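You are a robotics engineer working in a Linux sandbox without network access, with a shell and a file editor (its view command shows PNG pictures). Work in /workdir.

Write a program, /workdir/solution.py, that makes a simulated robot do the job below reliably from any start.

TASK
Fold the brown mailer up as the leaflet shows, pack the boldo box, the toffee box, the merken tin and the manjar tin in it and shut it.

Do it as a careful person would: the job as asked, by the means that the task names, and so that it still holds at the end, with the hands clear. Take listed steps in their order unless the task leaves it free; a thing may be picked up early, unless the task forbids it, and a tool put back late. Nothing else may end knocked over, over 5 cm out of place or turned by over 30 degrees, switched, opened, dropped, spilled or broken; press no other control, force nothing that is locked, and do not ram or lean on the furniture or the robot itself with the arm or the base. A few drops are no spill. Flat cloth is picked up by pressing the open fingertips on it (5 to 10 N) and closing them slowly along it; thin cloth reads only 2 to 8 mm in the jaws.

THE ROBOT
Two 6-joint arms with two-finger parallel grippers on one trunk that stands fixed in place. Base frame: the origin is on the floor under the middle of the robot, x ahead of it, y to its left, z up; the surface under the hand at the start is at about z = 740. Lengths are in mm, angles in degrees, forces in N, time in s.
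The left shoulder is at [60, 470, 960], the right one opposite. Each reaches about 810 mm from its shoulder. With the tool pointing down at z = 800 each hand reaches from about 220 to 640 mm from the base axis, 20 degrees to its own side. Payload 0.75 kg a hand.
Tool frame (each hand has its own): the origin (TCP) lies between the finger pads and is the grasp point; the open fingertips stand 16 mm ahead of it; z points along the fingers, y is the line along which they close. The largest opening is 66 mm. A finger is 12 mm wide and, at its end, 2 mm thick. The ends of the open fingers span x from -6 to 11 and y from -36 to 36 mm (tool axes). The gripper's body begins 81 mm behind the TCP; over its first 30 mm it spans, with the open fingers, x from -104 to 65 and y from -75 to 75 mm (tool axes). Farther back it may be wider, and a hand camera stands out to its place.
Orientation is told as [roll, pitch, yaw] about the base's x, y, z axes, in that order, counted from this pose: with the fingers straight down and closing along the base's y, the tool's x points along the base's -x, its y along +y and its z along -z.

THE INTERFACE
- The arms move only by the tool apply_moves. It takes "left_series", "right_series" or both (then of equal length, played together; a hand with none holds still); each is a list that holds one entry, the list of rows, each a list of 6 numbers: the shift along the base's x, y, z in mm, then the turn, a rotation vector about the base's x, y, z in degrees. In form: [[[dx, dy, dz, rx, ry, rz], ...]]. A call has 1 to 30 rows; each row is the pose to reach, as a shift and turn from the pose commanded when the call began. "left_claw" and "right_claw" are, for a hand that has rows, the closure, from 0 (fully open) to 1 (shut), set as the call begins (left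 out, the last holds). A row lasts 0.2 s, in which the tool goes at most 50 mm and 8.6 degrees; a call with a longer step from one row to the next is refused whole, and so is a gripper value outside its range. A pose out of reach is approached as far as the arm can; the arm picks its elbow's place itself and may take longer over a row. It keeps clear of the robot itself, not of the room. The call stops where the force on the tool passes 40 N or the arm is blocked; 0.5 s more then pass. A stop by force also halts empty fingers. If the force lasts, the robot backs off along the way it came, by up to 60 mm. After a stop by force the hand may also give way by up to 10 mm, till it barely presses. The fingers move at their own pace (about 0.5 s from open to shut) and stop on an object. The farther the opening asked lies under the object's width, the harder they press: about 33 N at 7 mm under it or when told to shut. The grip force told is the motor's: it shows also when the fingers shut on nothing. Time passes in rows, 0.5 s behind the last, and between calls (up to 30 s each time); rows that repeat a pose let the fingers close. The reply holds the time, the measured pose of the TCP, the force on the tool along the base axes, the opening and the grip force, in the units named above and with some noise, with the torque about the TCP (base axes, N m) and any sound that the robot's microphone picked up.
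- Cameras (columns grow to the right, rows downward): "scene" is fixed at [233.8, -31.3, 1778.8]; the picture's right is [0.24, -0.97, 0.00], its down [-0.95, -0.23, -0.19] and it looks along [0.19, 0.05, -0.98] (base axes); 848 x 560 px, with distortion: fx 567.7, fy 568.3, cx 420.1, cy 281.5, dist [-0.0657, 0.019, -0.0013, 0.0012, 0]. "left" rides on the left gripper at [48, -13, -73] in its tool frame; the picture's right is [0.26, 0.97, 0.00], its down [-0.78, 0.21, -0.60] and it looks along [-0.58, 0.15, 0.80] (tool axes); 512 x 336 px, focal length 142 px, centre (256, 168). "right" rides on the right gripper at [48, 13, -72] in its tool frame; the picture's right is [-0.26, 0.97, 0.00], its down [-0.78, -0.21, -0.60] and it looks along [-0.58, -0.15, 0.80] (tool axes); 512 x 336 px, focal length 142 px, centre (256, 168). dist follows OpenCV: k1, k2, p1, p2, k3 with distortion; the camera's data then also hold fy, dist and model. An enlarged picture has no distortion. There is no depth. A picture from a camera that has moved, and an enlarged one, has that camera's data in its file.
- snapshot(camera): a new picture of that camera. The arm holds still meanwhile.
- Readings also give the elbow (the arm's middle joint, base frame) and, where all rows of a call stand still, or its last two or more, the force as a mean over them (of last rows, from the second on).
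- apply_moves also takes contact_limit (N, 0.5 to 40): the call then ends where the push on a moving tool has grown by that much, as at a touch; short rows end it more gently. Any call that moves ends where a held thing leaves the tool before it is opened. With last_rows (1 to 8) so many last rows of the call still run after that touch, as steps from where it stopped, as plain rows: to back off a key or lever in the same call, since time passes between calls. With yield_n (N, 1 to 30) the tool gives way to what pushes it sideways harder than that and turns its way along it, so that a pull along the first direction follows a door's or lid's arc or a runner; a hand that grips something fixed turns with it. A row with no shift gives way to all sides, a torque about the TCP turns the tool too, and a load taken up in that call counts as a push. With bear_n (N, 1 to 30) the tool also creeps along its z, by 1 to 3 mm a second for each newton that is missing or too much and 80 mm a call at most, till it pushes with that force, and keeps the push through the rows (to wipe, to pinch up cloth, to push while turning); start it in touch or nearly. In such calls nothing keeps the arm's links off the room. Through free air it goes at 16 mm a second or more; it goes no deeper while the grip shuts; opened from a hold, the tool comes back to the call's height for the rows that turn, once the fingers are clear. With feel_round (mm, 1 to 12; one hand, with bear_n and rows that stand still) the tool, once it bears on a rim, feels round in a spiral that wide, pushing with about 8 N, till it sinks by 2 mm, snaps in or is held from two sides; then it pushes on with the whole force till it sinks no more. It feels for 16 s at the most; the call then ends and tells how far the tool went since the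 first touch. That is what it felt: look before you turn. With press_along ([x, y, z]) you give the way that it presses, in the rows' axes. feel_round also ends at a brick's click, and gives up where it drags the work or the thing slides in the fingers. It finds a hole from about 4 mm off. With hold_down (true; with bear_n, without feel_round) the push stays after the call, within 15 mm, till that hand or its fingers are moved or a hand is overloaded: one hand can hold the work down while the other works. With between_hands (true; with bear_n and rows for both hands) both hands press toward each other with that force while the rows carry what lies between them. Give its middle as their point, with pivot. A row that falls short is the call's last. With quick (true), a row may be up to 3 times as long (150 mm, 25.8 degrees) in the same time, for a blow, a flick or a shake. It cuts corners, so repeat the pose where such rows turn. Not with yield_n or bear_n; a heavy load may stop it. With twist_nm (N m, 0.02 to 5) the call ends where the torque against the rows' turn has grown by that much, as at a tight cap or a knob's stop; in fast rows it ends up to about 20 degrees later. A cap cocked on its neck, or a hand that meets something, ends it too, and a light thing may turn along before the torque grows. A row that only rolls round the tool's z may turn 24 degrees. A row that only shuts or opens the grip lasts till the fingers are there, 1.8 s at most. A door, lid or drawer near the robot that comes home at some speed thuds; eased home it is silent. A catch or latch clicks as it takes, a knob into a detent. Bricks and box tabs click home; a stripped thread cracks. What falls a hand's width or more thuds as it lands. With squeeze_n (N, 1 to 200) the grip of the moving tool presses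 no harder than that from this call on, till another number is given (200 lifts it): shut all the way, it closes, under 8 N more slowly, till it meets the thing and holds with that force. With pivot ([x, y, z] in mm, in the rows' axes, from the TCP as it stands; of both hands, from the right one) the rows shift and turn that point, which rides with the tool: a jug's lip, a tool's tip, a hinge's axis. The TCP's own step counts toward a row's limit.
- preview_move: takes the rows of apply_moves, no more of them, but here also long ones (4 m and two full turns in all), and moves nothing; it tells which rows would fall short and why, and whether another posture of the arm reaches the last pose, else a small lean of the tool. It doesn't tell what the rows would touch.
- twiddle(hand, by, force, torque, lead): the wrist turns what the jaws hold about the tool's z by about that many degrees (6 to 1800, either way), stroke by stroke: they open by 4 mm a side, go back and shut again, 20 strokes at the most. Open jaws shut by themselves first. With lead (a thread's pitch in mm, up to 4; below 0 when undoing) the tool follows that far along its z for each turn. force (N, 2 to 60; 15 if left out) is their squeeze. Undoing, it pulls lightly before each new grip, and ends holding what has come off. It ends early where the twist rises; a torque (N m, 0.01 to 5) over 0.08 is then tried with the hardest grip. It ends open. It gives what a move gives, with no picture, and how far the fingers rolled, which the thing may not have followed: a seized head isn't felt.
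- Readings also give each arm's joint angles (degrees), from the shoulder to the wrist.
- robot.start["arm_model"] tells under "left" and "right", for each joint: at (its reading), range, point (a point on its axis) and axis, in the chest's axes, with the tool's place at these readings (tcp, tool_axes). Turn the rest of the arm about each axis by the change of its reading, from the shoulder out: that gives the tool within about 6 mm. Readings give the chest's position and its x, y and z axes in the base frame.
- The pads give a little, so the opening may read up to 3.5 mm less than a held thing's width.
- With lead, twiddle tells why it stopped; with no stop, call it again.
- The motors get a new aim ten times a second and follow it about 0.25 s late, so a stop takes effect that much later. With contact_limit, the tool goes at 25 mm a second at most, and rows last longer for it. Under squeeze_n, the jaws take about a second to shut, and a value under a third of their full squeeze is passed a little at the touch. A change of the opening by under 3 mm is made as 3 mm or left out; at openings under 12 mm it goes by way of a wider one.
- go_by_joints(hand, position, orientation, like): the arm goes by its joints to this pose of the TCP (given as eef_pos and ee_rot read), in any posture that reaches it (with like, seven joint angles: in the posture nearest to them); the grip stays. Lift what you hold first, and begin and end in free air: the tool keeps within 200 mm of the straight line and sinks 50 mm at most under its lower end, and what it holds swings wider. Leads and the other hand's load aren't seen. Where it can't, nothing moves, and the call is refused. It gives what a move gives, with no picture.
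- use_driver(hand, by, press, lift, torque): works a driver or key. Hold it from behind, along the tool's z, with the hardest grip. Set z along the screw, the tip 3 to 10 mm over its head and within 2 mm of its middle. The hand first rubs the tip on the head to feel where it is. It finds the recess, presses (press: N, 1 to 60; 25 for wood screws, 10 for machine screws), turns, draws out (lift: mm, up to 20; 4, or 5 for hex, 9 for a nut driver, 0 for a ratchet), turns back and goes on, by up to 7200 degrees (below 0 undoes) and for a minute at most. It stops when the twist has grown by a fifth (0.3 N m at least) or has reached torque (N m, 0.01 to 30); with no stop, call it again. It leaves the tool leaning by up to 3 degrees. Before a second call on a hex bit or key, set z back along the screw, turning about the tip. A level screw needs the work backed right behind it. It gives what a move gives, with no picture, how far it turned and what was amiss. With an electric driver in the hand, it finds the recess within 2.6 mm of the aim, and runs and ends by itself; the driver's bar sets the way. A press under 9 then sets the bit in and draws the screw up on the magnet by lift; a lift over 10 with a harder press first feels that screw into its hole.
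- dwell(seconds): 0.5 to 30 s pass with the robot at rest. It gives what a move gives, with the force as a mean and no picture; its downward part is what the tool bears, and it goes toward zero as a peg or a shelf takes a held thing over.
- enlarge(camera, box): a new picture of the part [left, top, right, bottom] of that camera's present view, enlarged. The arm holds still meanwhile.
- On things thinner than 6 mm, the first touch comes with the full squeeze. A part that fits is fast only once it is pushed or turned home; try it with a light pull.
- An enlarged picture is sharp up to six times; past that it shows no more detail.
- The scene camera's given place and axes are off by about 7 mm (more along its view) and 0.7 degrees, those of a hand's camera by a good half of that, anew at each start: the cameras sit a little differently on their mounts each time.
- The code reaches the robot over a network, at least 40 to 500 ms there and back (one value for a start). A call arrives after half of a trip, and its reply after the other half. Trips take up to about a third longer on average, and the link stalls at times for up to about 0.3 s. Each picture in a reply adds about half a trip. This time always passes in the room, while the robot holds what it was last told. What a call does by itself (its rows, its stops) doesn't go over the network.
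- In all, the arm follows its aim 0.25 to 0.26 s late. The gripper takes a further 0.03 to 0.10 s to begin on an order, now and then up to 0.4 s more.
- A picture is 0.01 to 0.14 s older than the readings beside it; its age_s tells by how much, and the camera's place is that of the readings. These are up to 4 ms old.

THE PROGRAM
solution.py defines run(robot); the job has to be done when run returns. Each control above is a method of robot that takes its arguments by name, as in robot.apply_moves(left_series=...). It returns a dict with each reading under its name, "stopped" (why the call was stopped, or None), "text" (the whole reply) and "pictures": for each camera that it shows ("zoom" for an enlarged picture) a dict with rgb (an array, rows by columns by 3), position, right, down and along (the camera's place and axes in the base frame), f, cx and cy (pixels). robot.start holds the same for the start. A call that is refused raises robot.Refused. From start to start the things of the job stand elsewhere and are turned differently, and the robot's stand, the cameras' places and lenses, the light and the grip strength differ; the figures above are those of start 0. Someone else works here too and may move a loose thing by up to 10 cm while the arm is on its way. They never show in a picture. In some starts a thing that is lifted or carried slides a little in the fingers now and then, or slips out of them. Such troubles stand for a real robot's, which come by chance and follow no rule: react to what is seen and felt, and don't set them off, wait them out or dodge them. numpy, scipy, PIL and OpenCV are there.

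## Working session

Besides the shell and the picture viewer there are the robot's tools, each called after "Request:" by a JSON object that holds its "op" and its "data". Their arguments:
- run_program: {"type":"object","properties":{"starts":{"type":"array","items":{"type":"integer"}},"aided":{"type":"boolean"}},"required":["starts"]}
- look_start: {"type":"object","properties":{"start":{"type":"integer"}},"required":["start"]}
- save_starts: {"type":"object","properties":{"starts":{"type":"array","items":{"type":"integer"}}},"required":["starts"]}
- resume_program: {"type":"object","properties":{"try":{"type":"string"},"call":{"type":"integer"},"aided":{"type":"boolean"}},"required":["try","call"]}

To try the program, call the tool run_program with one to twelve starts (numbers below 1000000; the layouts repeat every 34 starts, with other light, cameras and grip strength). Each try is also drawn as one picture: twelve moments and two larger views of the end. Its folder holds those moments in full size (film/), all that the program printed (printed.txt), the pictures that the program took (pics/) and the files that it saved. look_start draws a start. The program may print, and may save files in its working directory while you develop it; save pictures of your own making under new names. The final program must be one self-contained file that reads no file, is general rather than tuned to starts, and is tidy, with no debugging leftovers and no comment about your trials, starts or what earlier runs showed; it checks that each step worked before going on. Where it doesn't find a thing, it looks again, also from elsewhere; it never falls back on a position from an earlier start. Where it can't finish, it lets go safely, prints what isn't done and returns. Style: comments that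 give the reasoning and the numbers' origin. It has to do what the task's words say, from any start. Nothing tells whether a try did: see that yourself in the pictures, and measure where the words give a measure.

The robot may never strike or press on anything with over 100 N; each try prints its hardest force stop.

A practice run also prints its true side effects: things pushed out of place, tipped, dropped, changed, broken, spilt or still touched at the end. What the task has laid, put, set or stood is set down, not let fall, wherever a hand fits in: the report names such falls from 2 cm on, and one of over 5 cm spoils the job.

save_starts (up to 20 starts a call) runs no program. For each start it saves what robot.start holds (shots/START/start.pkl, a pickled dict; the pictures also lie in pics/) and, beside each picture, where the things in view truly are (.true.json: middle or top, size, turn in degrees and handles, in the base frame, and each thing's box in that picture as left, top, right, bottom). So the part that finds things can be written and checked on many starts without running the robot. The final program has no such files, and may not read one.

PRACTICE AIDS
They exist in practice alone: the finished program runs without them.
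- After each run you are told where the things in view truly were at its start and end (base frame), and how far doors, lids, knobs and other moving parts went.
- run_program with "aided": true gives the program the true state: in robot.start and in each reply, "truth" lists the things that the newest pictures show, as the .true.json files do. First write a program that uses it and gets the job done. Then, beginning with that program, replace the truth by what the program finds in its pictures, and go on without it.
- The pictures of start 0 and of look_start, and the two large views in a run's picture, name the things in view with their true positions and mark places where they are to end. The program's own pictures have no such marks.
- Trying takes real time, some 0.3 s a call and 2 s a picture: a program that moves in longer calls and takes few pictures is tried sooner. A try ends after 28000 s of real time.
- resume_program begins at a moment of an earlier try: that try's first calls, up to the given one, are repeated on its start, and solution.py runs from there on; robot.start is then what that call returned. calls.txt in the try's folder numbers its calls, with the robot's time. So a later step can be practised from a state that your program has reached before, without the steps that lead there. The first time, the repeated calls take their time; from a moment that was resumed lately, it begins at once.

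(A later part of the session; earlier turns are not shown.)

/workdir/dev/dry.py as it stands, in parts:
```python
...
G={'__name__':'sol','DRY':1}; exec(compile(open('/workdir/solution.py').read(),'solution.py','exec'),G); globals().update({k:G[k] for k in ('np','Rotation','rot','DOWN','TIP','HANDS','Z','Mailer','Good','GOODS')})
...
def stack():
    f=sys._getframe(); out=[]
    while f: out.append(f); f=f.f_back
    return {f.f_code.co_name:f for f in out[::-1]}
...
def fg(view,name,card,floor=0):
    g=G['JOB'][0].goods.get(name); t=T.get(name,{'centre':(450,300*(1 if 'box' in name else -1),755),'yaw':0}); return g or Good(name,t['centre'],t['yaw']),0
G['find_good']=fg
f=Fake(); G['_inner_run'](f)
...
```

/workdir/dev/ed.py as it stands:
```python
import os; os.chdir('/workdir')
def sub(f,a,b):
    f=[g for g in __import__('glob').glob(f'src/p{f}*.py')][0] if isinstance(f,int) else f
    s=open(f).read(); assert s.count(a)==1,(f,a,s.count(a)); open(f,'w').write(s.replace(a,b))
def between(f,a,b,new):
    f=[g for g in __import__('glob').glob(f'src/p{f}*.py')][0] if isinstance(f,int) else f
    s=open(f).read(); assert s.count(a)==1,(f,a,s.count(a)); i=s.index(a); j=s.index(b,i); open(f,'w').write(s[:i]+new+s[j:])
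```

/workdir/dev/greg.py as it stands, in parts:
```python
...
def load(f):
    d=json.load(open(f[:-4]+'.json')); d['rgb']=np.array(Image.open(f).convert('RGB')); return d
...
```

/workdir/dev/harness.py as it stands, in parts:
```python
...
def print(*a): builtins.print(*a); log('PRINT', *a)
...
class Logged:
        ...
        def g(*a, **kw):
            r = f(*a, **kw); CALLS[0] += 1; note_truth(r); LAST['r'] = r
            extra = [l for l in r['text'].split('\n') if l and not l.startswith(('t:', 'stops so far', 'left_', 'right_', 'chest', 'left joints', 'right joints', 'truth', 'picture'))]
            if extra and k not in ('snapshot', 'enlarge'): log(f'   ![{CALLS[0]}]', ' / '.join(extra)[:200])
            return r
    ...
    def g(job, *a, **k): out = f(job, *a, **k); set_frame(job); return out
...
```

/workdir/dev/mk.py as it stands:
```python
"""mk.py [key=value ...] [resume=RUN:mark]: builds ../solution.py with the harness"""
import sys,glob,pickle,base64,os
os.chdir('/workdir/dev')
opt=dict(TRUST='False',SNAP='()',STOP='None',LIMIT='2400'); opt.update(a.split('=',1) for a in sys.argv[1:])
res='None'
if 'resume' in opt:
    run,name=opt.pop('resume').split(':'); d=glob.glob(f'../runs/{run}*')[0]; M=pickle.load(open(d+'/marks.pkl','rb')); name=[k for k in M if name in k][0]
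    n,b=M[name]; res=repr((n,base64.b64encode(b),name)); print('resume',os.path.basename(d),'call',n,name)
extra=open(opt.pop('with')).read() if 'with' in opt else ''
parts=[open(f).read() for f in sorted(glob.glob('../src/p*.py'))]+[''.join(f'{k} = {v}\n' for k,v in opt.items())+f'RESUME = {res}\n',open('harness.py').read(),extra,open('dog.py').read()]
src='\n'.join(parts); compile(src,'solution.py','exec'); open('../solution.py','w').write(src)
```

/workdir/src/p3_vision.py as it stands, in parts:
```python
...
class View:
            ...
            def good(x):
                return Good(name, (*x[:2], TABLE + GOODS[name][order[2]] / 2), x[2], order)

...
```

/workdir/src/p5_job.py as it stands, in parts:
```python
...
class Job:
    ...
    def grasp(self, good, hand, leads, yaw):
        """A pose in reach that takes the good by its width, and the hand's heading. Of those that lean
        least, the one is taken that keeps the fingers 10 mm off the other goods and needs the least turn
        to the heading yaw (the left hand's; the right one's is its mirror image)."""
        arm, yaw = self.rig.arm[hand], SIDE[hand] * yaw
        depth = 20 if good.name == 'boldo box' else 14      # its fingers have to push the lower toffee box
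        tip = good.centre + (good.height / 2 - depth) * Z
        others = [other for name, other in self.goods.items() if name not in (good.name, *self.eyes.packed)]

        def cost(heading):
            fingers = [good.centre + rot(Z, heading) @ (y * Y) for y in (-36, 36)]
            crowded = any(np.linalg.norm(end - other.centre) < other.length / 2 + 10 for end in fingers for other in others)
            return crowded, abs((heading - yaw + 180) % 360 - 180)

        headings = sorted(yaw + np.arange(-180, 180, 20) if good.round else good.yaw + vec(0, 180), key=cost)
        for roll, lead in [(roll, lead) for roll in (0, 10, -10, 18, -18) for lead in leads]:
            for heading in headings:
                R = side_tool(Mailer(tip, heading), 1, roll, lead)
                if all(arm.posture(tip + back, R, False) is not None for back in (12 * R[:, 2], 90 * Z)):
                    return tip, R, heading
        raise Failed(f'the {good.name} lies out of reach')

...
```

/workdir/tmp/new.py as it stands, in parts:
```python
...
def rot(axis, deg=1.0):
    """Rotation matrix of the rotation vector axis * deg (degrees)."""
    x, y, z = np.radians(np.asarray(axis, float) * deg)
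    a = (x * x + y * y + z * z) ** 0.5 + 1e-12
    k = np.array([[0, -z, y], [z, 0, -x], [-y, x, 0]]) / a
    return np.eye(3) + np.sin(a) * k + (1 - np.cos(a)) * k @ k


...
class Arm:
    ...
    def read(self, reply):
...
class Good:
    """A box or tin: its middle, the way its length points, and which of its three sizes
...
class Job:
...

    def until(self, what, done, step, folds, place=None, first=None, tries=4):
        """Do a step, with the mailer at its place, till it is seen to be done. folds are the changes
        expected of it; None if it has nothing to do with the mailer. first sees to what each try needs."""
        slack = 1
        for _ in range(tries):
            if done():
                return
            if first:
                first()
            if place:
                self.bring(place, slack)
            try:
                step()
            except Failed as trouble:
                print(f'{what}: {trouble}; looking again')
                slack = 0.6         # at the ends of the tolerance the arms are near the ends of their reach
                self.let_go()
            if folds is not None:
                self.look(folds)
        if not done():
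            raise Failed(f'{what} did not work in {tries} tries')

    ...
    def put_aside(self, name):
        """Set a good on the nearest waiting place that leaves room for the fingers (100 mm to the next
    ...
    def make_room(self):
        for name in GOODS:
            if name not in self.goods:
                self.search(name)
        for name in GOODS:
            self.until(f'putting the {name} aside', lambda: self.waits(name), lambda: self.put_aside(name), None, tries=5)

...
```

```bash
cd /workdir/dev; python3 - <<'E'
t=open('dry.py').read()
t=t.replace("G['find_good']=fg","""CNT=[0]
def fg2(view,name,card,floor=0):
    st=stack()
    if 'look_down' in st:
        CNT[0]+=1
        if CNT[0]%3: return None,5
        if 'pack' in st and name=='manjar tin':
            a=float(os.environ['ANG']); g=G['JOB'][0].goods['merken tin']; return Good(name,g.centre+rot(Z,a)@np.array([56,0,0]),0),0
    return fg(view,name,card)
G['find_good']=fg2
_gr=G['Job'].grasp
def gr(j,good,*a):
    r=_gr(j,good,*a)
    if 'pack' in stack() and good.round: print(good.name,np.round(good.centre),r[2])
    return r
G['Job'].grasp=gr""")
open('dry2.py','w').write(t)
E
(ANG=60 timeout 280 python3 dry2.py 30 2>&1 | grep -v "wall\|sweep\|tuck" | cut -c1-200; ANG=90 timeout 280 python3 dry2.py 30 2>&1 | grep -v "wall\|sweep\|tuck" | cut -c1-200) > ../tmp/d1.txt & (ANG=210 timeout 280 python3 dry2.py 9 2>&1 | grep -v "wall\|sweep\|tuck" | cut -c1-200;  ANG=45 timeout 280 python3 dry2.py 9 2>&1 | grep -v "wall\|sweep\|tuck" | cut -c1-200) > ../tmp/d2.txt; wait; cat ../tmp/d1.txt ../tmp/d2.txt
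```

```text
manjar tin [ 480. -365.  755.] -30
manjar tin [ 568. -407.  755.] -70
manjar tin [ 568. -407.  755.] -70
manjar tin [ 568. -407.  755.] -70
merken tin [ 540. -455.  755.] -30
merken tin [ 540. -455.  755.] -30
The mailer is folded, packed and shut.
30 {'swing': 292, 'snapshot': 59, 'enlarge': 90, 'move': 368, 'dwell': 17} rows 2147
   pack/pick:1202 r {'merken tin': 3}
   pack:1262 r {'load/merken tin': 55}
manjar tin [ 480. -365.  755.] -30
manjar tin [ 540. -399.  755.] -50
manjar tin [ 540. -399.  755.] -50
manjar tin [ 540. -399.  755.] -50
merken tin [ 540. -455.  755.] -30
merken tin [ 540. -455.  755.] -30
The mailer is folded, packed and shut.
30 {'swing': 292, 'snapshot': 59, 'enlarge': 90, 'move': 368, 'dwell': 17} rows 2145
   pack:1262 r {'load/merken tin': 55}
manjar tin [ 480. -365.  755.] -30
manjar tin [ 492. -483.  755.] -10
manjar tin [ 492. -483.  755.] -10
manjar tin [ 492. -483.  755.] -10
merken tin [ 540. -455.  755.] -30
merken tin [ 540. -455.  755.] -30
The mailer is folded, packed and shut.
9 {'swing': 294, 'snapshot': 59, 'enlarge': 90, 'move': 370, 'dwell': 17} rows 2170
manjar tin [ 480. -365.  755.] -30
manjar tin [ 580. -415.  755.] -10
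manjar tin [ 580. -415.  755.] -10
manjar tin [ 580. -415.  755.] -10
merken tin [ 540. -455.  755.] -30
merken tin [ 540. -455.  755.] -30
The mailer is folded, packed and shut.
9 {'swing': 294, 'snapshot': 59, 'enlarge': 90, 'move': 370, 'dwell': 17} rows 2168
   pack/pick:1202 r {'merken tin': 0}
   pack/pick:1204 r {'merken tin': 0}
```

```bash
cd /workdir/dev; python3 - <<'E'
exec(open('/workdir/dev/ed.py').read())
sub(5,"keeps the fingers 10 mm off","keeps the fingers 16 mm off")
sub(5,"other.length / 2 + 10 for end","other.length / 2 + 16 for end")
E
cd /workdir/runs/103_start1029; python3 - <<'E'
import glob,json
from PIL import Image, ImageDraw
fs=sorted(glob.glob('pics/*_zoom.png'),key=lambda f:int(f.split('/')[-1].split('_')[0]))
sc=[f for f in fs if json.load(open(f[:-4]+'.json'))['position'][2]>1150]
print([f[5:8] for f in sc])
im=Image.new('RGB',(1600,1060))
for k,f in enumerate(sc[4:20]):
    p=Image.open(f).convert('RGB'); p.thumbnail((400,265)); ImageDraw.Draw(p).text((3,3),f,fill=(255,0,0)); im.paste(p,(k%4*400,k//4*265))
im.save('/workdir/tmp/a.png')
E
```

```text
['053', '115', '134', '230', '236', '259', '282', '304', '327', '347', '369', '392', '400', '422', '431', '452', '473', '490', '518', '545', '566', '586', '603', '627', '662', '684', '704', '727', '763', '781', '805', '829', '851', '874', '901', '927', '949', '987']
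```

View /workdir/tmp/a.png

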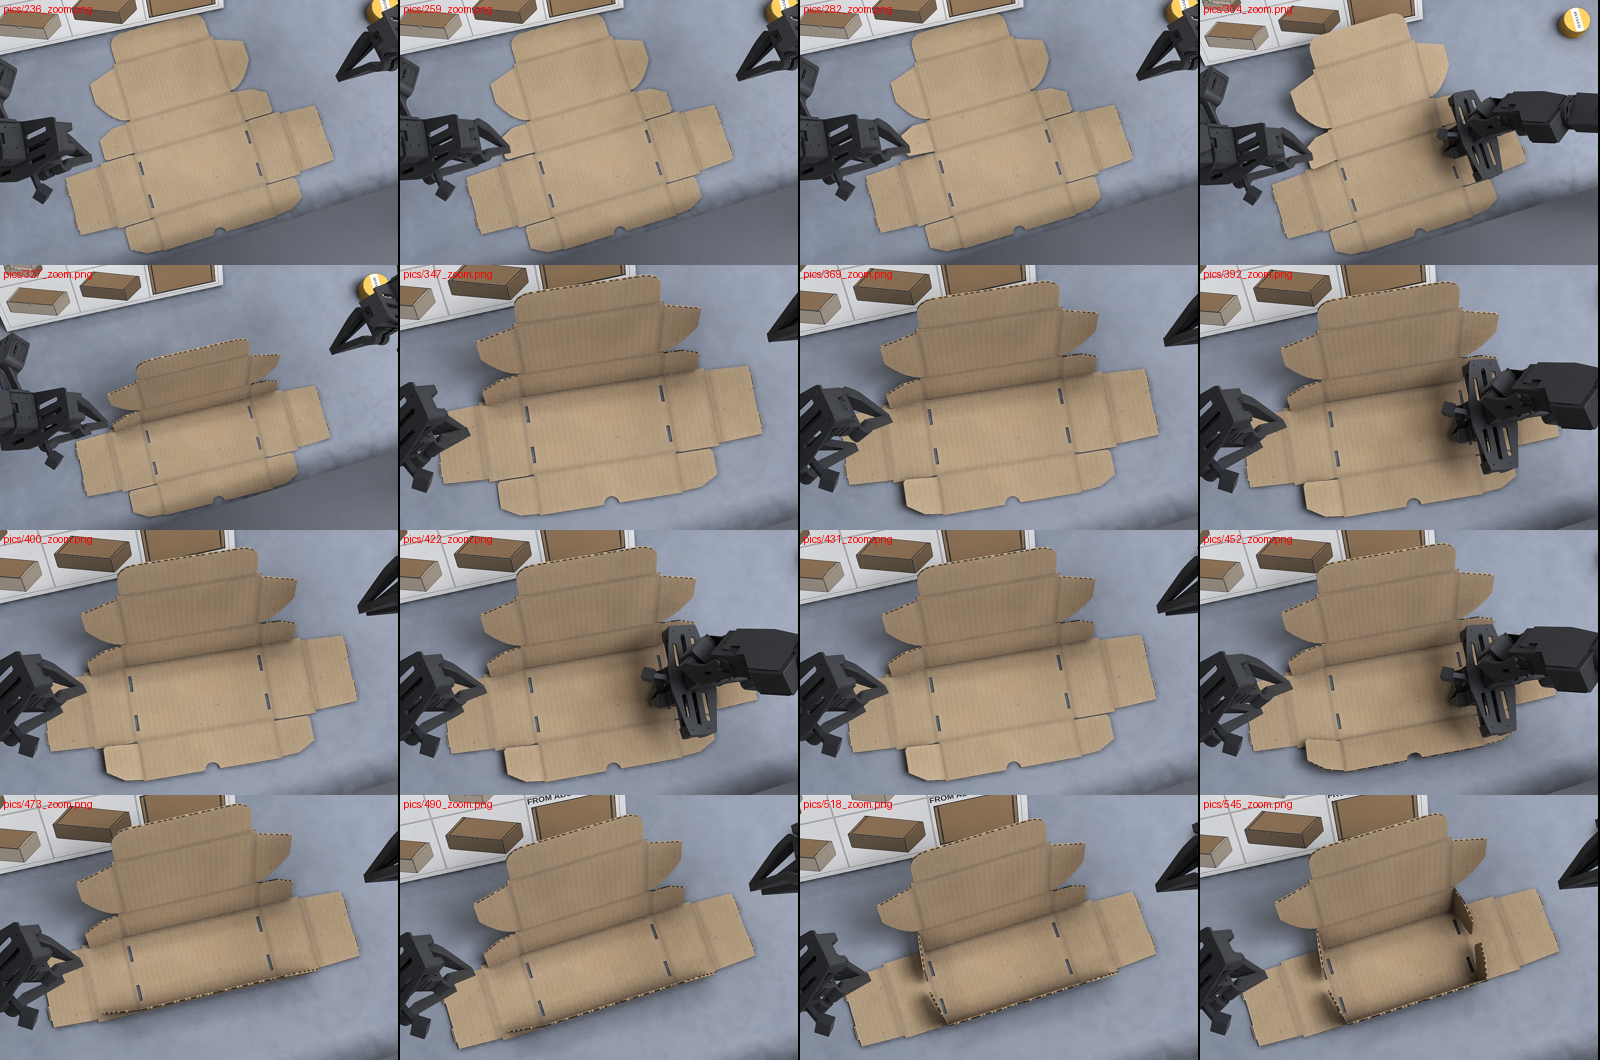

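```bash
cd /workdir/dev; python3 - <<'E'
exec(open('/workdir/dev/ed.py').read())
sub(5,"first=None, tries=4):","first=None, tries=6):")
sub(5,"lambda: self.put_aside(name), None, tries=5)","lambda: self.put_aside(name), None)")
E
python3 mk.py TRUST=True LIMIT=4000; (ANG=45 timeout 200 python3 dry2.py 9 2>&1 | grep -v "wall\|sweep\|tuck" | cut -c1-200) & (ANG=60 timeout 200 python3 dry2.py 30 2>&1 | grep -v "wall\|sweep\|tuck" | cut -c1-200); wait
cd /workdir; cat src/p*.py > solution.py; cp solution.py tmp/new.py; timeout 60 python3 -c "import solution; print('ok')"; timeout 100 python3 dev/g1050.py | tail -3; OMP_NUM_THREADS=1 timeout 300 python3 dev/greg.py 098 | cut -c1-230; rm -rf tmp/src_105; cp -r src tmp/src_105; diff tmp/solution_103.py solution.py | head -150
```

```text
manjar tin [ 480. -365.  755.] -30
manjar tin [ 580. -415.  755.] -90
manjar tin [ 580. -415.  755.] -90
manjar tin [ 580. -415.  755.] -90
merken tin [ 540. -455.  755.] -30
merken tin [ 540. -455.  755.] -30
The mailer is folded, packed and shut.
9 {'swing': 292, 'snapshot': 59, 'enlarge': 90, 'move': 370, 'dwell': 17} rows 2172
manjar tin [ 480. -365.  755.] -30
manjar tin [ 568. -407.  755.] -90
manjar tin [ 568. -407.  755.] -90
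manjar tin [ 568. -407.  755.] -90
merken tin [ 540. -455.  755.] -30
merken tin [ 540. -455.  755.] -30
The mailer is folded, packed and shut.
30 {'swing': 292, 'snapshot': 59, 'enlarge': 90, 'move': 368, 'dwell': 17} rows 2149
   pack:1262 r {'load/merken tin': 55}
ok
765_right [ 555. -407.  922.] [ 559. -393.  755.] 1.0
1003_right [ 555. -409.  921.] [ 559. -394.  755.] 0.96
1009_right [ 354. -291. 1073.] [ 542. -392.  755.] 3.15
found by old 249 time [39.20256948 46.56648493]
8a9
> from itertools import combinations
810c811,812
<     """The pixels of each patch that has the good's colour."""
---
>     """The outlines of the patches that have the good's colour. A white label, up to 15 mm wide, parts the
>     colour, so near patches are joined; a tin's also two at a time, since the other tin may be as near."""
813,821c815,832
<     mask = masks['tins'] if 'tin' in name else own      # the red tin has a golden rim
<     mask = cv2.morphologyEx(np.uint8(mask), cv2.MORPH_OPEN, np.ones((2, 2)))
<     for bridge in (5, 10):      # a white label, up to 15 mm wide, parts the colour
<         gap = 2 * int(view.focal[0] / (view.pose[0][2] - TABLE - 30) * bridge) + 1
<         count, labels, sizes, _ = cv2.connectedComponentsWithStats(cv2.dilate(mask, np.ones((gap, gap))))
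<         for label in np.argsort(-sizes[1:, 4])[:12] + 1:
<             patch = (labels == label) & (mask > 0)
<             if patch.sum() > 40 and own[patch].mean() > 0.3 and (name != 'manjar tin' or red[patch].mean() < 0.15):
<                 yield cv2.convexHull(cv2.findNonZero(np.uint8(patch)))[:, 0] - 0.5
---
>     scale = view.focal[0] / (view.pose[0][2] - TABLE - 30)       # pixels per mm
> 
>     def patches(mask, bridge):
>         mask = cv2.morphologyEx(np.uint8(mask), cv2.MORPH_OPEN, np.ones((2, 2)))
>         gap = 2 * int(scale * bridge) + 1
>         _, labels, sizes, _ = cv2.connectedComponentsWithStats(cv2.dilate(mask, np.ones((gap, gap))))
>         return [np.argwhere((labels == label) & (mask > 0)) for label in np.argsort(-sizes[1:, 4])[:12] + 1]
> 
>     def outline(patch):
>         return cv2.convexHull(np.float32(patch[:, ::-1]))[:, 0] - 0.5
> 
>     whole, pairs = own, []
>     if 'tin' in name:       # the red tin has a golden rim, and a label covers 0.4 of a tin's top
>         whole, pairs = masks['tins'], map(np.vstack, combinations(patches(own, 0), 2))
>         pairs = [pair for pair in pairs if len(pair) > 0.45 * cv2.contourArea(outline(pair))]
>     for patch in patches(whole, 5) + patches(whole, 10) + pairs:
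>         if len(patch) > 40 and own[tuple(patch.T)].mean() > 0.3 and (name != 'manjar tin' or red[tuple(patch.T)].mean() < 0.15):
>             yield outline(patch)
1077c1088
<     def until(self, what, done, step, folds, place=None, first=None, tries=4):
---
>     def until(self, what, done, step, folds, place=None, first=None, tries=6):
1135,1136c1146,1147
<         least, the one is taken that needs the least turn to the heading yaw (the left hand's; the right
<         one's is its mirror image)."""
---
>         least, the one is taken that keeps the fingers 16 mm off the other goods and needs the least turn
>         to the heading yaw (the left hand's; the right one's is its mirror image)."""
1140c1151,1158
<         headings = yaw + np.arange(-180, 180, 20) if good.round else good.yaw + vec(0, 180)
---
>         others = [other for name, other in self.goods.items() if name not in (good.name, *self.eyes.packed)]
> 
>         def cost(heading):
>             fingers = [good.centre + rot(Z, heading) @ (y * Y) for y in (-36, 36)]
>             crowded = any(np.linalg.norm(end - other.centre) < other.length / 2 + 16 for end in fingers for other in others)
>             return crowded, abs((heading - yaw + 180) % 360 - 180)
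> 
>         headings = sorted(yaw + np.arange(-180, 180, 20) if good.round else good.yaw + vec(0, 180), key=cost)
1142c1160
<             for heading in sorted(headings, key=lambda a: abs((a - yaw + 180) % 360 - 180)):
---
>             for heading in headings:
1147a1166,1179
>     def look_down(self, hand, name):
>         """The good that should lie under the hand, or None. Glare can wash its colour out, so the
>         hand also looks from either side, where its fingers don't hide the place."""
>         arm = self.rig.arm[hand]
>         tip, R = arm.aim
>         seen = self.eyes.good(hand, name)
>         for aside in (-45, 45):
>             place = tip + aside * unit(R[:, 0] * (1, 1, 0))
>             if not seen and arm.reach(place, R, arm.aim_q, 4) is not None:
>                 self.go(hand, [(place, R)], free=True)
>                 seen = self.eyes.good(hand, name)
>                 self.go(hand, [(tip, R)], free=True)
>         return seen
> 
1156c1188
<             seen = self.eyes.good(hand, name)
---
>             seen = self.look_down(hand, name)
1213c1245
<             self.until(f'putting the {name} aside', lambda: self.waits(name), lambda: self.put_aside(name), None, tries=5)
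---
>             self.until(f'putting the {name} aside', lambda: self.waits(name), lambda: self.put_aside(name), None)
```

Request:
{"op": "run_program", "data": {"starts": [1050,2002,2008,2010,2013,2015,2016,2018,2021,2024,2025,2032]}}

```text
start 1050: the program ran to its end; ended at 1778 s after 875 calls; force stops 1, the hardest at 40 N; side effects: none; picture: runs/105_start1050/film.png
truly, at the start (base frame, mm): brown mailer middle [276.0, -87.0, 741.0], turned -107.0 degrees; boldo box middle [488.0, 300.0, 755.0], turned -170.0 degrees; brown mailer inside top [279.0, -88.0, 743.0], turned -107.0 degrees; toffee box middle [520.0, 183.0, 751.0], turned -176.0 degrees; merken tin middle [426.0, -470.0, 755.0], turned 154.0 degrees; manjar tin middle [360.0, -358.0, 755.0], turned 116.0 degrees; brown mailer left wall top middle [323.0, 72.0, 741.0], turned to 0.0 degrees (shut 90.0, open 0.0); brown mailer left inner wall middle [332.0, 103.0, 741.0], turned to 0.0 degrees (shut 90.0, open 0.0); brown mailer left outer wall middle [314.0, 40.0, 741.0], turned to -0.0 degrees (shut 90.0, open 0.0); brown mailer left back ear middle [393.0, 8.0, 741.0], turned to 0.0 degrees (shut 90.0, open 0.0); brown mailer left front ear middle [230.0, 57.0, 741.0], turned to -0.0 degrees (shut 90.0, open 0.0); brown mailer left lid wing middle [472.0, -27.0, 741.0], turned to 0.0 degrees (shut 90.0, open 0.0); brown mailer back wall middle [358.0, -112.0, 741.0], turned to -0.0 degrees (shut 90.0, open 0.0); brown mailer right lid wing middle [407.0, -245.0, 741.0], turned to 0.0 degrees (shut 90.0, open 0.0); brown mailer front wall middle [193.0, -62.0, 741.0], turned to 0.0 degrees (shut 90.0, open 0.0); brown mailer lid middle [439.0, -136.0, 741.0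], turned to -0.0 degrees (shut 90.0, open 0.0)
truly, at the end (base frame, mm): brown mailer middle [400.0, 4.0, 741.0], turned -85.0 degrees; boldo box middle [405.0, 23.0, 758.0], turned 179.0 degrees; manjar tin middle [428.0, -40.0, 758.0], turned 150.0 degrees; brown mailer left wall top middle [392.0, 104.0, 801.0], turned to 84.5 degrees (shut 90.0, open 0.0); brown mailer right wall top middle [408.0, -96.0, 801.0], turned to 82.3 degrees (shut 90.0, open 0.0); brown mailer left lid wing middle [393.0, 95.0, 777.0], turned to 92.0 degrees (shut 90.0, open 0.0); brown mailer left outer wall middle [391.0, 108.0, 771.0], turned to 89.6 degrees (shut 90.0, open 0.0); brown mailer left inner wall middle [392.0, 100.0, 772.0], turned to 94.8 degrees (shut 90.0, open 0.0); brown mailer left front ear middle [360.0, 102.0, 770.0], turned to 89.5 degrees (shut 90.0, open 0.0); brown mailer right lid wing middle [407.0, -87.0, 776.0], turned to 91.6 degrees (shut 90.0, open 0.0); brown mailer right front ear middle [376.0, -98.0, 770.0], turned to 89.5 degrees (shut 90.0, open 0.0); brown mailer right outer wall middle [408.0, -99.0, 771.0], turned to 89.6 degrees (shut 90.0, open 0.0); brown mailer right inner wall middle [407.0, -92.0, 772.0], turned to 96.9 degrees (shut 90.0, open 0.0); brown mailer lid middle [400.0, 4.0, 798.0], turned to 91.1 degrees (shut 90.0, open 0.0); brown mailer front wall middle [343.0, 0.0, 771.0], turned to 89.1 degrees (shut 90.0, open 0.0); brown mailer tuck flap middle [346.0, 0.0, 770.0], turned to 88.4 degrees (shut 90.0, open 0.0)
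truly, parts that move: brown mailer left wall top turns from 90 (shut) to 0 (open) degrees: 0 at the start, -0.3 to 136.6 on the way, 84.5 at the end; brown mailer left inner wall turns from 90 (shut) to 0 (open) degrees: 0 at the start, 0 to 109.6 on the way, 94.8 at the end; brown mailer left outer wall turns from 90 (shut) to 0 (open) degrees: -0 at the start, -3 to 90 on the way, 89.6 at the end; brown mailer left back ear turns from 90 (shut) to 0 (open) degrees: 0 at the start, -5 to 137.1 on the way, 89.5 at the end; brown mailer left front ear turns from 90 (shut) to 0 (open) degrees: -0 at the start, -0.7 to 135.7 on the way, 89.5 at the end; brown mailer left lid wing turns from 90 (shut) to 0 (open) degrees: 0 at the start, 0 to 153.7 on the way, 92 at the end; brown mailer back wall turns from 90 (shut) to 0 (open) degrees: -0 at the start, -0 to 137.1 on the way, 91.3 at the end; brown mailer right lid wing turns from 90 (shut) to 0 (open) degrees: 0 at the start, 0 to 153.1 on the way, 91.6 at the end
raising the front wall: the move was stopped: stopped in row 6 (right hand): the force on the tool passed its limit at 40 N (the readings are from after the stop); the commanded pose is now the measured one; looking again
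The mailer is folded, packed and shut.

start 2002: the program ran to its end; ended at 1807 s after 839 calls; force stops 0; side effects: none; picture: runs/105_start2002/film.png
truly, at the start (base frame, mm): brown mailer middle [276.0, -87.0, 741.0], turned -107.0 degrees; boldo box middle [488.0, 300.0, 755.0], turned -170.0 degrees; brown mailer inside top [279.0, -88.0, 743.0], turned -107.0 degrees; toffee box middle [520.0, 184.0, 751.0], turned -176.0 degrees; merken tin middle [427.0, -469.0, 755.0], turned 154.0 degrees; manjar tin middle [360.0, -358.0, 755.0], turned 116.0 degrees; brown mailer left outer wall middle [314.0, 41.0, 741.0], turned to -0.0 degrees (shut 90.0, open 0.0); brown mailer left wall top middle [323.0, 72.0, 741.0], turned to 0.0 degrees (shut 90.0, open 0.0); brown mailer left inner wall middle [332.0, 103.0, 741.0], turned to 0.0 degrees (shut 90.0, open 0.0); brown mailer left back ear middle [393.0, 9.0, 741.0], turned to 0.0 degrees (shut 90.0, open 0.0); brown mailer left front ear middle [230.0, 57.0, 741.0], turned to -0.0 degrees (shut 90.0, open 0.0); brown mailer right back ear middle [321.0, -231.0, 741.0], turned to 0.0 degrees (shut 90.0, open 0.0); brown mailer left lid wing middle [472.0, -27.0, 741.0], turned to 0.0 degrees (shut 90.0, open 0.0); brown mailer right lid wing middle [407.0, -245.0, 741.0], turned to 0.0 degrees (shut 90.0, open 0.0); brown mailer back wall middle [358.0, -111.0, 741.0], turned to -0.0 degrees (shut 90.0, open 0.0); brown mailer lid middle [439.0, -136.0, 741.0], turned to -0.0 degrees (shut 90.0, open 0.0)
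truly, at the end (base frame, mm): brown mailer middle [392.0, -3.0, 741.0], turned -86.0 degrees; boldo box middle [392.0, 15.0, 758.0], turned -177.0 degrees; manjar tin middle [424.0, -49.0, 758.0], turned 151.0 degrees; brown mailer right wall top middle [399.0, -103.0, 801.0], turned to 83.6 degrees (shut 90.0, open 0.0); brown mailer left wall top middle [384.0, 97.0, 801.0], turned to 83.2 degrees (shut 90.0, open 0.0); brown mailer right lid wing middle [399.0, -95.0, 776.0], turned to 90.2 degrees (shut 90.0, open 0.0); brown mailer right outer wall middle [399.0, -106.0, 771.0], turned to 89.6 degrees (shut 90.0, open 0.0); brown mailer right front ear middle [367.0, -105.0, 770.0], turned to 89.5 degrees (shut 90.0, open 0.0); brown mailer right inner wall middle [399.0, -99.0, 772.0], turned to 95.7 degrees (shut 90.0, open 0.0); brown mailer left lid wing middle [385.0, 88.0, 777.0], turned to 92.8 degrees (shut 90.0, open 0.0); brown mailer left outer wall middle [384.0, 100.0, 771.0], turned to 89.6 degrees (shut 90.0, open 0.0); brown mailer left inner wall middle [384.0, 93.0, 772.0], turned to 96.0 degrees (shut 90.0, open 0.0); brown mailer left front ear middle [352.0, 95.0, 770.0], turned to 89.5 degrees (shut 90.0, open 0.0); brown mailer lid middle [392.0, -3.0, 798.0], turned to 91.1 degrees (shut 90.0, open 0.0); brown mailer front wall middle [335.0, -7.0, 771.0], turned to 89.1 degrees (shut 90.0, open 0.0); brown mailer tuck flap middle [338.0, -7.0, 770.0], turned to 88.5 degrees (shut 90.0, open 0.0)
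truly, parts that move: brown mailer left outer wall turns from 90 (shut) to 0 (open) degrees: -0 at the start, -0.5 to 90.4 on the way, 89.6 at the end; brown mailer left wall top turns from 90 (shut) to 0 (open) degrees: 0 at the start, -0.4 to 135.4 on the way, 83.2 at the end; brown mailer left inner wall turns from 90 (shut) to 0 (open) degrees: 0 at the start, 0 to 108.9 on the way, 96 at the end; brown mailer left back ear turns from 90 (shut) to 0 (open) degrees: 0 at the start, -1.1 to 137.3 on the way, 89.5 at the end; brown mailer left front ear turns from 90 (shut) to 0 (open) degrees: -0 at the start, -0.3 to 132.9 on the way, 89.5 at the end; brown mailer right back ear turns from 90 (shut) to 0 (open) degrees: 0 at the start, -1.2 to 137.6 on the way, 89.5 at the end; brown mailer left lid wing turns from 90 (shut) to 0 (open) degrees: 0 at the start, 0 to 155 on the way, 92.8 at the end; brown mailer right lid wing turns from 90 (shut) to 0 (open) degrees: 0 at the start, 0 to 150.9 on the way, 90.2 at the end
The mailer is folded, packed and shut.

start 2008: the program ran to its end; ended at 1824 s after 871 calls; force stops 0; side effects: none; picture: runs/105_start2008/film.png
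truly, at the start (base frame, mm): brown mailer middle [288.0, 151.0, 741.0], turned -107.0 degrees; boldo box middle [510.0, 290.0, 755.0], turned -14.0 degrees; brown mailer inside top [292.0, 150.0, 743.0], turned -107.0 degrees; toffee box middle [547.0, 485.0, 751.0], turned -101.0 degrees; merken tin middle [442.0, -199.0, 755.0], turned 106.0 degrees; manjar tin middle [521.0, -90.0, 755.0], turned -78.0 degrees; brown mailer right wall top middle [239.0, -8.0, 741.0], turned to 0.0 degrees (shut 90.0, open 0.0); brown mailer right back ear middle [332.0, 6.0, 741.0], turned to 0.0 degrees (shut 90.0, open 0.0); brown mailer right outer wall middle [248.0, 24.0, 741.0], turned to -0.0 degrees (shut 90.0, open 0.0); brown mailer right inner wall middle [229.0, -38.0, 741.0], turned to 0.0 degrees (shut 90.0, open 0.0); brown mailer right lid wing middle [418.0, -9.0, 741.0], turned to 0.0 degrees (shut 90.0, open 0.0); brown mailer right front ear middle [170.0, 57.0, 741.0], turned to -0.0 degrees (shut 90.0, open 0.0); brown mailer back wall middle [370.0, 125.0, 741.0], turned to -0.0 degrees (shut 90.0, open 0.0); brown mailer lid middle [451.0, 100.0, 741.0], turned to -0.0 degrees (shut 90.0, open 0.0); brown mailer front wall middle [206.0, 176.0, 741.0], turned to 0.0 degrees (shut 90.0, open 0.0); brown mailer left inner wall middle [347.0, 340.0, 741.0], turned to 0.0 degrees (shut 90.0, open 0.0)
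truly, at the end (base frame, mm): brown mailer middle [409.0, 5.0, 741.0], turned -87.0 degrees; boldo box middle [405.0, 23.0, 758.0], turned -176.0 degrees; brown mailer left wall top middle [404.0, 105.0, 801.0], turned to 83.7 degrees (shut 90.0, open 0.0); brown mailer right wall top middle [415.0, -95.0, 801.0], turned to 82.1 degrees (shut 90.0, open 0.0); brown mailer left lid wing middle [405.0, 97.0, 777.0], turned to 89.5 degrees (shut 90.0, open 0.0); brown mailer left outer wall middle [404.0, 108.0, 771.0], turned to 89.6 degrees (shut 90.0, open 0.0); brown mailer left inner wall middle [404.0, 101.0, 772.0], turned to 95.6 degrees (shut 90.0, open 0.0); brown mailer left front ear middle [372.0, 103.0, 770.0], turned to 89.5 degrees (shut 90.0, open 0.0); brown mailer right lid wing middle [415.0, -87.0, 776.0], turned to 91.0 degrees (shut 90.0, open 0.0); brown mailer right front ear middle [383.0, -97.0, 770.0], turned to 89.5 degrees (shut 90.0, open 0.0); brown mailer right outer wall middle [415.0, -99.0, 771.0], turned to 89.6 degrees (shut 90.0, open 0.0); brown mailer right inner wall middle [415.0, -92.0, 772.0], turned to 97.1 degrees (shut 90.0, open 0.0); brown mailer lid middle [410.0, 5.0, 798.0], turned to 91.1 degrees (shut 90.0, open 0.0); brown mailer front wall middle [352.0, 1.0, 771.0], turned to 89.1 degrees (shut 90.0, open 0.0); brown mailer tuck flap middle [355.0, 2.0, 770.0], turned to 88.4 degrees (shut 90.0, open 0.0); brown mailer back wall middle [465.0, 8.0, 771.0], turned to 91.3 degrees (shut 90.0, open 0.0)
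truly, parts that move: brown mailer right wall top turns from 90 (shut) to 0 (open) degrees: 0 at the start, -0.5 to 134.2 on the way, 82.1 at the end; brown mailer right back ear turns from 90 (shut) to 0 (open) degrees: 0 at the start, -1.2 to 140 on the way, 89.5 at the end; brown mailer right outer wall turns from 90 (shut) to 0 (open) degrees: -0 at the start, -0 to 89.9 on the way, 89.6 at the end; brown mailer right inner wall turns from 90 (shut) to 0 (open) degrees: 0 at the start, -0.1 to 107.1 on the way, 97.1 at the end; brown mailer right lid wing turns from 90 (shut) to 0 (open) degrees: 0 at the start, 0 to 152.3 on the way, 91 at the end; brown mailer right front ear turns from 90 (shut) to 0 (open) degrees: -0 at the start, -1.3 to 133 on the way, 89.5 at the end; brown mailer back wall turns from 90 (shut) to 0 (open) degrees: -0 at the start, -0.1 to 137.6 on the way, 91.3 at the end; brown mailer lid turns from 90 (shut) to 0 (open) degrees: -0 at the start, -2.1 to 91.1 on the way, 91.1 at the end
packing the manjar tin: the move was stopped: stopped in row 10 (right hand): the held thing left the tool; the commanded pose is now the measured one; looking again
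The mailer is folded, packed and shut.

start 2010: the program ran to its end; ended at 1743 s after 855 calls; force stops 0; side effects: none; picture: runs/105_start2010/film.png
truly, at the start (base frame, mm): brown mailer middle [304.0, -147.0, 741.0], turned -118.0 degrees; boldo box middle [534.0, 96.0, 755.0], turned 1.0 degrees; brown mailer inside top [308.0, -149.0, 743.0], turned -118.0 degrees; toffee box middle [410.0, 175.0, 751.0], turned 30.0 degrees; merken tin middle [347.0, -405.0, 755.0], turned 161.0 degrees; manjar tin middle [540.0, -354.0, 755.0], turned -169.0 degrees; brown mailer left front ear middle [287.0, 3.0, 741.0], turned to -0.0 degrees (shut 90.0, open 0.0); brown mailer left outer wall middle [366.0, -29.0, 741.0], turned to -0.0 degrees (shut 90.0, open 0.0); brown mailer left wall top middle [381.0, 0.0, 741.0], turned to 0.0 degrees (shut 90.0, open 0.0); brown mailer left inner wall middle [397.0, 29.0, 741.0], turned to 0.0 degrees (shut 90.0, open 0.0); brown mailer front wall middle [228.0, -107.0, 741.0], turned to 0.0 degrees (shut 90.0, open 0.0); brown mailer left back ear middle [437.0, -76.0, 741.0], turned to 0.0 degrees (shut 90.0, open 0.0); brown mailer back wall middle [381.0, -187.0, 741.0], turned to -0.0 degrees (shut 90.0, open 0.0); brown mailer right front ear middle [171.0, -218.0, 741.0], turned to -0.0 degrees (shut 90.0, open 0.0); brown mailer left lid wing middle [509.0, -126.0, 741.0], turned to 0.0 degrees (shut 90.0, open 0.0); brown mailer right lid wing middle [403.0, -327.0, 741.0], turned to 0.0 degrees (shut 90.0, open 0.0)
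truly, at the end (base frame, mm): brown mailer middle [399.0, 2.0, 741.0], turned -84.0 degrees; boldo box middle [399.0, 18.0, 758.0], turned 4.0 degrees; brown mailer left wall top middle [389.0, 102.0, 801.0], turned to 87.7 degrees (shut 90.0, open 0.0); brown mailer right wall top middle [408.0, -98.0, 801.0], turned to 81.2 degrees (shut 90.0, open 0.0); brown mailer left lid wing middle [390.0, 93.0, 777.0], turned to 92.0 degrees (shut 90.0, open 0.0); brown mailer left outer wall middle [389.0, 105.0, 771.0], turned to 89.5 degrees (shut 90.0, open 0.0); brown mailer right front ear middle [377.0, -101.0, 770.0], turned to 89.5 degrees (shut 90.0, open 0.0); brown mailer left inner wall middle [389.0, 98.0, 772.0], turned to 91.6 degrees (shut 90.0, open 0.0); brown mailer right lid wing middle [408.0, -89.0, 776.0], turned to 91.2 degrees (shut 90.0, open 0.0); brown mailer right outer wall middle [409.0, -101.0, 771.0], turned to 89.6 degrees (shut 90.0, open 0.0); brown mailer right inner wall middle [408.0, -94.0, 773.0], turned to 98.0 degrees (shut 90.0, open 0.0); brown mailer left front ear middle [357.0, 98.0, 770.0], turned to 89.5 degrees (shut 90.0, open 0.0); brown mailer lid middle [399.0, 2.0, 798.0], turned to 91.1 degrees (shut 90.0, open 0.0); brown mailer front wall middle [342.0, -4.0, 771.0], turned to 89.1 degrees (shut 90.0, open 0.0); brown mailer tuck flap middle [345.0, -3.0, 770.0], turned to 88.4 degrees (shut 90.0, open 0.0); brown mailer back wall middle [454.0, 7.0, 771.0], turned to 91.3 degrees (shut 90.0, open 0.0)
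truly, parts that move: brown mailer left front ear turns from 90 (shut) to 0 (open) degrees: -0 at the start, -0.2 to 132.7 on the way, 89.5 at the end; brown mailer left outer wall turns from 90 (shut) to 0 (open) degrees: -0 at the start, -0.8 to 90.3 on the way, 89.5 at the end; brown mailer left wall top turns from 90 (shut) to 0 (open) degrees: 0 at the start, -0.4 to 134.7 on the way, 87.7 at the end; brown mailer left inner wall turns from 90 (shut) to 0 (open) degrees: 0 at the start, 0 to 106.5 on the way, 91.6 at the end; brown mailer front wall turns from 90 (shut) to 0 (open) degrees: 0 at the start, -0.3 to 136.6 on the way, 89.1 at the end; brown mailer left back ear turns from 90 (shut) to 0 (open) degrees: 0 at the start, -0.9 to 140.5 on the way, 89.5 at the end; brown mailer back wall turns from 90 (shut) to 0 (open) degrees: -0 at the start, -0 to 136.8 on the way, 91.3 at the end; brown mailer right front ear turns from 90 (shut) to 0 (open) degrees: -0 at the start, -1.3 to 136.2 on the way, 89.5 at the end
The mailer is folded, packed and shut.

start 2013: the program ran to its end; ended at 1846 s after 953 calls; force stops 0; side effects: none; picture: runs/105_start2013/film.png
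truly, at the start (base frame, mm): brown mailer middle [309.0, -96.0, 741.0], turned -87.0 degrees; boldo box middle [482.0, 172.0, 755.0], turned -95.0 degrees; brown mailer inside top [313.0, -96.0, 743.0], turned -87.0 degrees; toffee box middle [318.0, 315.0, 751.0], turned -118.0 degrees; merken tin middle [538.0, -390.0, 755.0], turned -109.0 degrees; manjar tin middle [548.0, -212.0, 755.0], turned -35.0 degrees; brown mailer left back ear middle [388.0, 33.0, 741.0], turned to 0.0 degrees (shut 90.0, open 0.0); brown mailer left inner wall middle [299.0, 102.0, 742.0], turned to -0.0 degrees (shut 90.0, open 0.0); brown mailer left lid wing middle [475.0, 26.0, 742.0], turned to 0.0 degrees (shut 90.0, open 0.0); brown mailer left wall top middle [301.0, 70.0, 742.0], turned to -0.0 degrees (shut 90.0, open 0.0); brown mailer right outer wall middle [316.0, -229.0, 741.0], turned to 0.0 degrees (shut 90.0, open 0.0); brown mailer right back ear middle [400.0, -216.0, 741.0], turned to 0.0 degrees (shut 90.0, open 0.0); brown mailer right wall top middle [318.0, -262.0, 741.0], turned to 0.0 degrees (shut 90.0, open 0.0); brown mailer left outer wall middle [303.0, 37.0, 742.0], turned to -0.0 degrees (shut 90.0, open 0.0); brown mailer right inner wall middle [319.0, -294.0, 741.0], turned to 0.0 degrees (shut 90.0, open 0.0); brown mailer right front ear middle [231.0, -225.0, 741.0], turned to -0.0 degrees (shut 90.0, open 0.0)
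truly, at the end (base frame, mm): brown mailer middle [400.0, 5.0, 741.0], turned -86.0 degrees; boldo box middle [398.0, 24.0, 758.0], turned -179.0 degrees; brown mailer left wall top middle [393.0, 105.0, 801.0], turned to 83.3 degrees (shut 90.0, open 0.0); brown mailer right wall top middle [408.0, -95.0, 801.0], turned to 81.1 degrees (shut 90.0, open 0.0); brown mailer left lid wing middle [394.0, 97.0, 777.0], turned to 90.0 degrees (shut 90.0, open 0.0); brown mailer left outer wall middle [392.0, 108.0, 771.0], turned to 89.6 degrees (shut 90.0, open 0.0); brown mailer left inner wall middle [393.0, 101.0, 772.0], turned to 95.9 degrees (shut 90.0, open 0.0); brown mailer right lid wing middle [408.0, -86.0, 776.0], turned to 90.6 degrees (shut 90.0, open 0.0); brown mailer right outer wall middle [408.0, -98.0, 771.0], turned to 89.6 degrees (shut 90.0, open 0.0); brown mailer right front ear middle [376.0, -97.0, 770.0], turned to 89.5 degrees (shut 90.0, open 0.0); brown mailer left front ear middle [361.0, 103.0, 770.0], turned to 89.5 degrees (shut 90.0, open 0.0); brown mailer right inner wall middle [408.0, -91.0, 773.0], turned to 98.1 degrees (shut 90.0, open 0.0); brown mailer lid middle [401.0, 5.0, 798.0], turned to 91.1 degrees (shut 90.0, open 0.0); brown mailer front wall middle [344.0, 1.0, 771.0], turned to 89.1 degrees (shut 90.0, open 0.0); brown mailer tuck flap middle [347.0, 1.0, 770.0], turned to 88.5 degrees (shut 90.0, open 0.0); brown mailer back wall middle [456.0, 10.0, 771.0], turned to 91.3 degrees (shut 90.0, open 0.0)
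truly, parts that move: brown mailer left back ear turns from 90 (shut) to 0 (open) degrees: 0 at the start, -2 to 135.8 on the way, 89.5 at the end; brown mailer left inner wall turns from 90 (shut) to 0 (open) degrees: -0 at the start, -1.1 to 109.4 on the way, 95.9 at the end; brown mailer left lid wing turns from 90 (shut) to 0 (open) degrees: 0 at the start, 0 to 150.7 on the way, 90 at the end; brown mailer left wall top turns from 90 (shut) to 0 (open) degrees: -0 at the start, -0.5 to 118.9 on the way, 83.3 at the end; brown mailer right outer wall turns from 90 (shut) to 0 (open) degrees: 0 at the start, 0 to 89.9 on the way, 89.6 at the end; brown mailer right back ear turns from 90 (shut) to 0 (open) degrees: 0 at the start, -1.2 to 135.3 on the way, 89.5 at the end; brown mailer right wall top turns from 90 (shut) to 0 (open) degrees: 0 at the start, -0.5 to 135.3 on the way, 81.1 at the end; brown mailer left outer wall turns from 90 (shut) to 0 (open) degrees: -0 at the start, -0.8 to 90.3 on the way, 89.6 at the end
The mailer is folded, packed and shut.

start 2015: the program ran to its end; ended at 1954 s after 882 calls; force stops 0; side effects: none; picture: runs/105_start2015/film.png
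truly, at the start (base frame, mm): brown mailer middle [271.0, 31.0, 741.0], turned -80.0 degrees; boldo box middle [298.0, 351.0, 755.0], turned 125.0 degrees; brown mailer inside top [274.0, 32.0, 743.0], turned -80.0 degrees; toffee box middle [465.0, 261.0, 751.0], turned -12.0 degrees; merken tin middle [411.0, -192.0, 755.0], turned -80.0 degrees; manjar tin middle [486.0, -163.0, 755.0], turned -6.0 degrees; brown mailer left back ear middle [332.0, 169.0, 741.0], turned to 0.0 degrees (shut 90.0, open 0.0); brown mailer left lid wing middle [419.0, 174.0, 741.0], turned to 0.0 degrees (shut 90.0, open 0.0); brown mailer left inner wall middle [235.0, 226.0, 741.0], turned to 0.0 degrees (shut 90.0, open 0.0); brown mailer left wall top middle [241.0, 195.0, 741.0], turned to 0.0 degrees (shut 90.0, open 0.0); brown mailer right outer wall middle [294.0, -99.0, 741.0], turned to -0.0 degrees (shut 90.0, open 0.0); brown mailer left outer wall middle [247.0, 162.0, 741.0], turned to -0.0 degrees (shut 90.0, open 0.0); brown mailer right wall top middle [300.0, -132.0, 741.0], turned to 0.0 degrees (shut 90.0, open 0.0); brown mailer right front ear middle [209.0, -107.0, 741.0], turned to -0.0 degrees (shut 90.0, open 0.0); brown mailer right inner wall middle [306.0, -164.0, 741.0], turned to 0.0 degrees (shut 90.0, open 0.0); brown mailer right back ear middle [376.0, -76.0, 741.0], turned to 0.0 degrees (shut 90.0, open 0.0)
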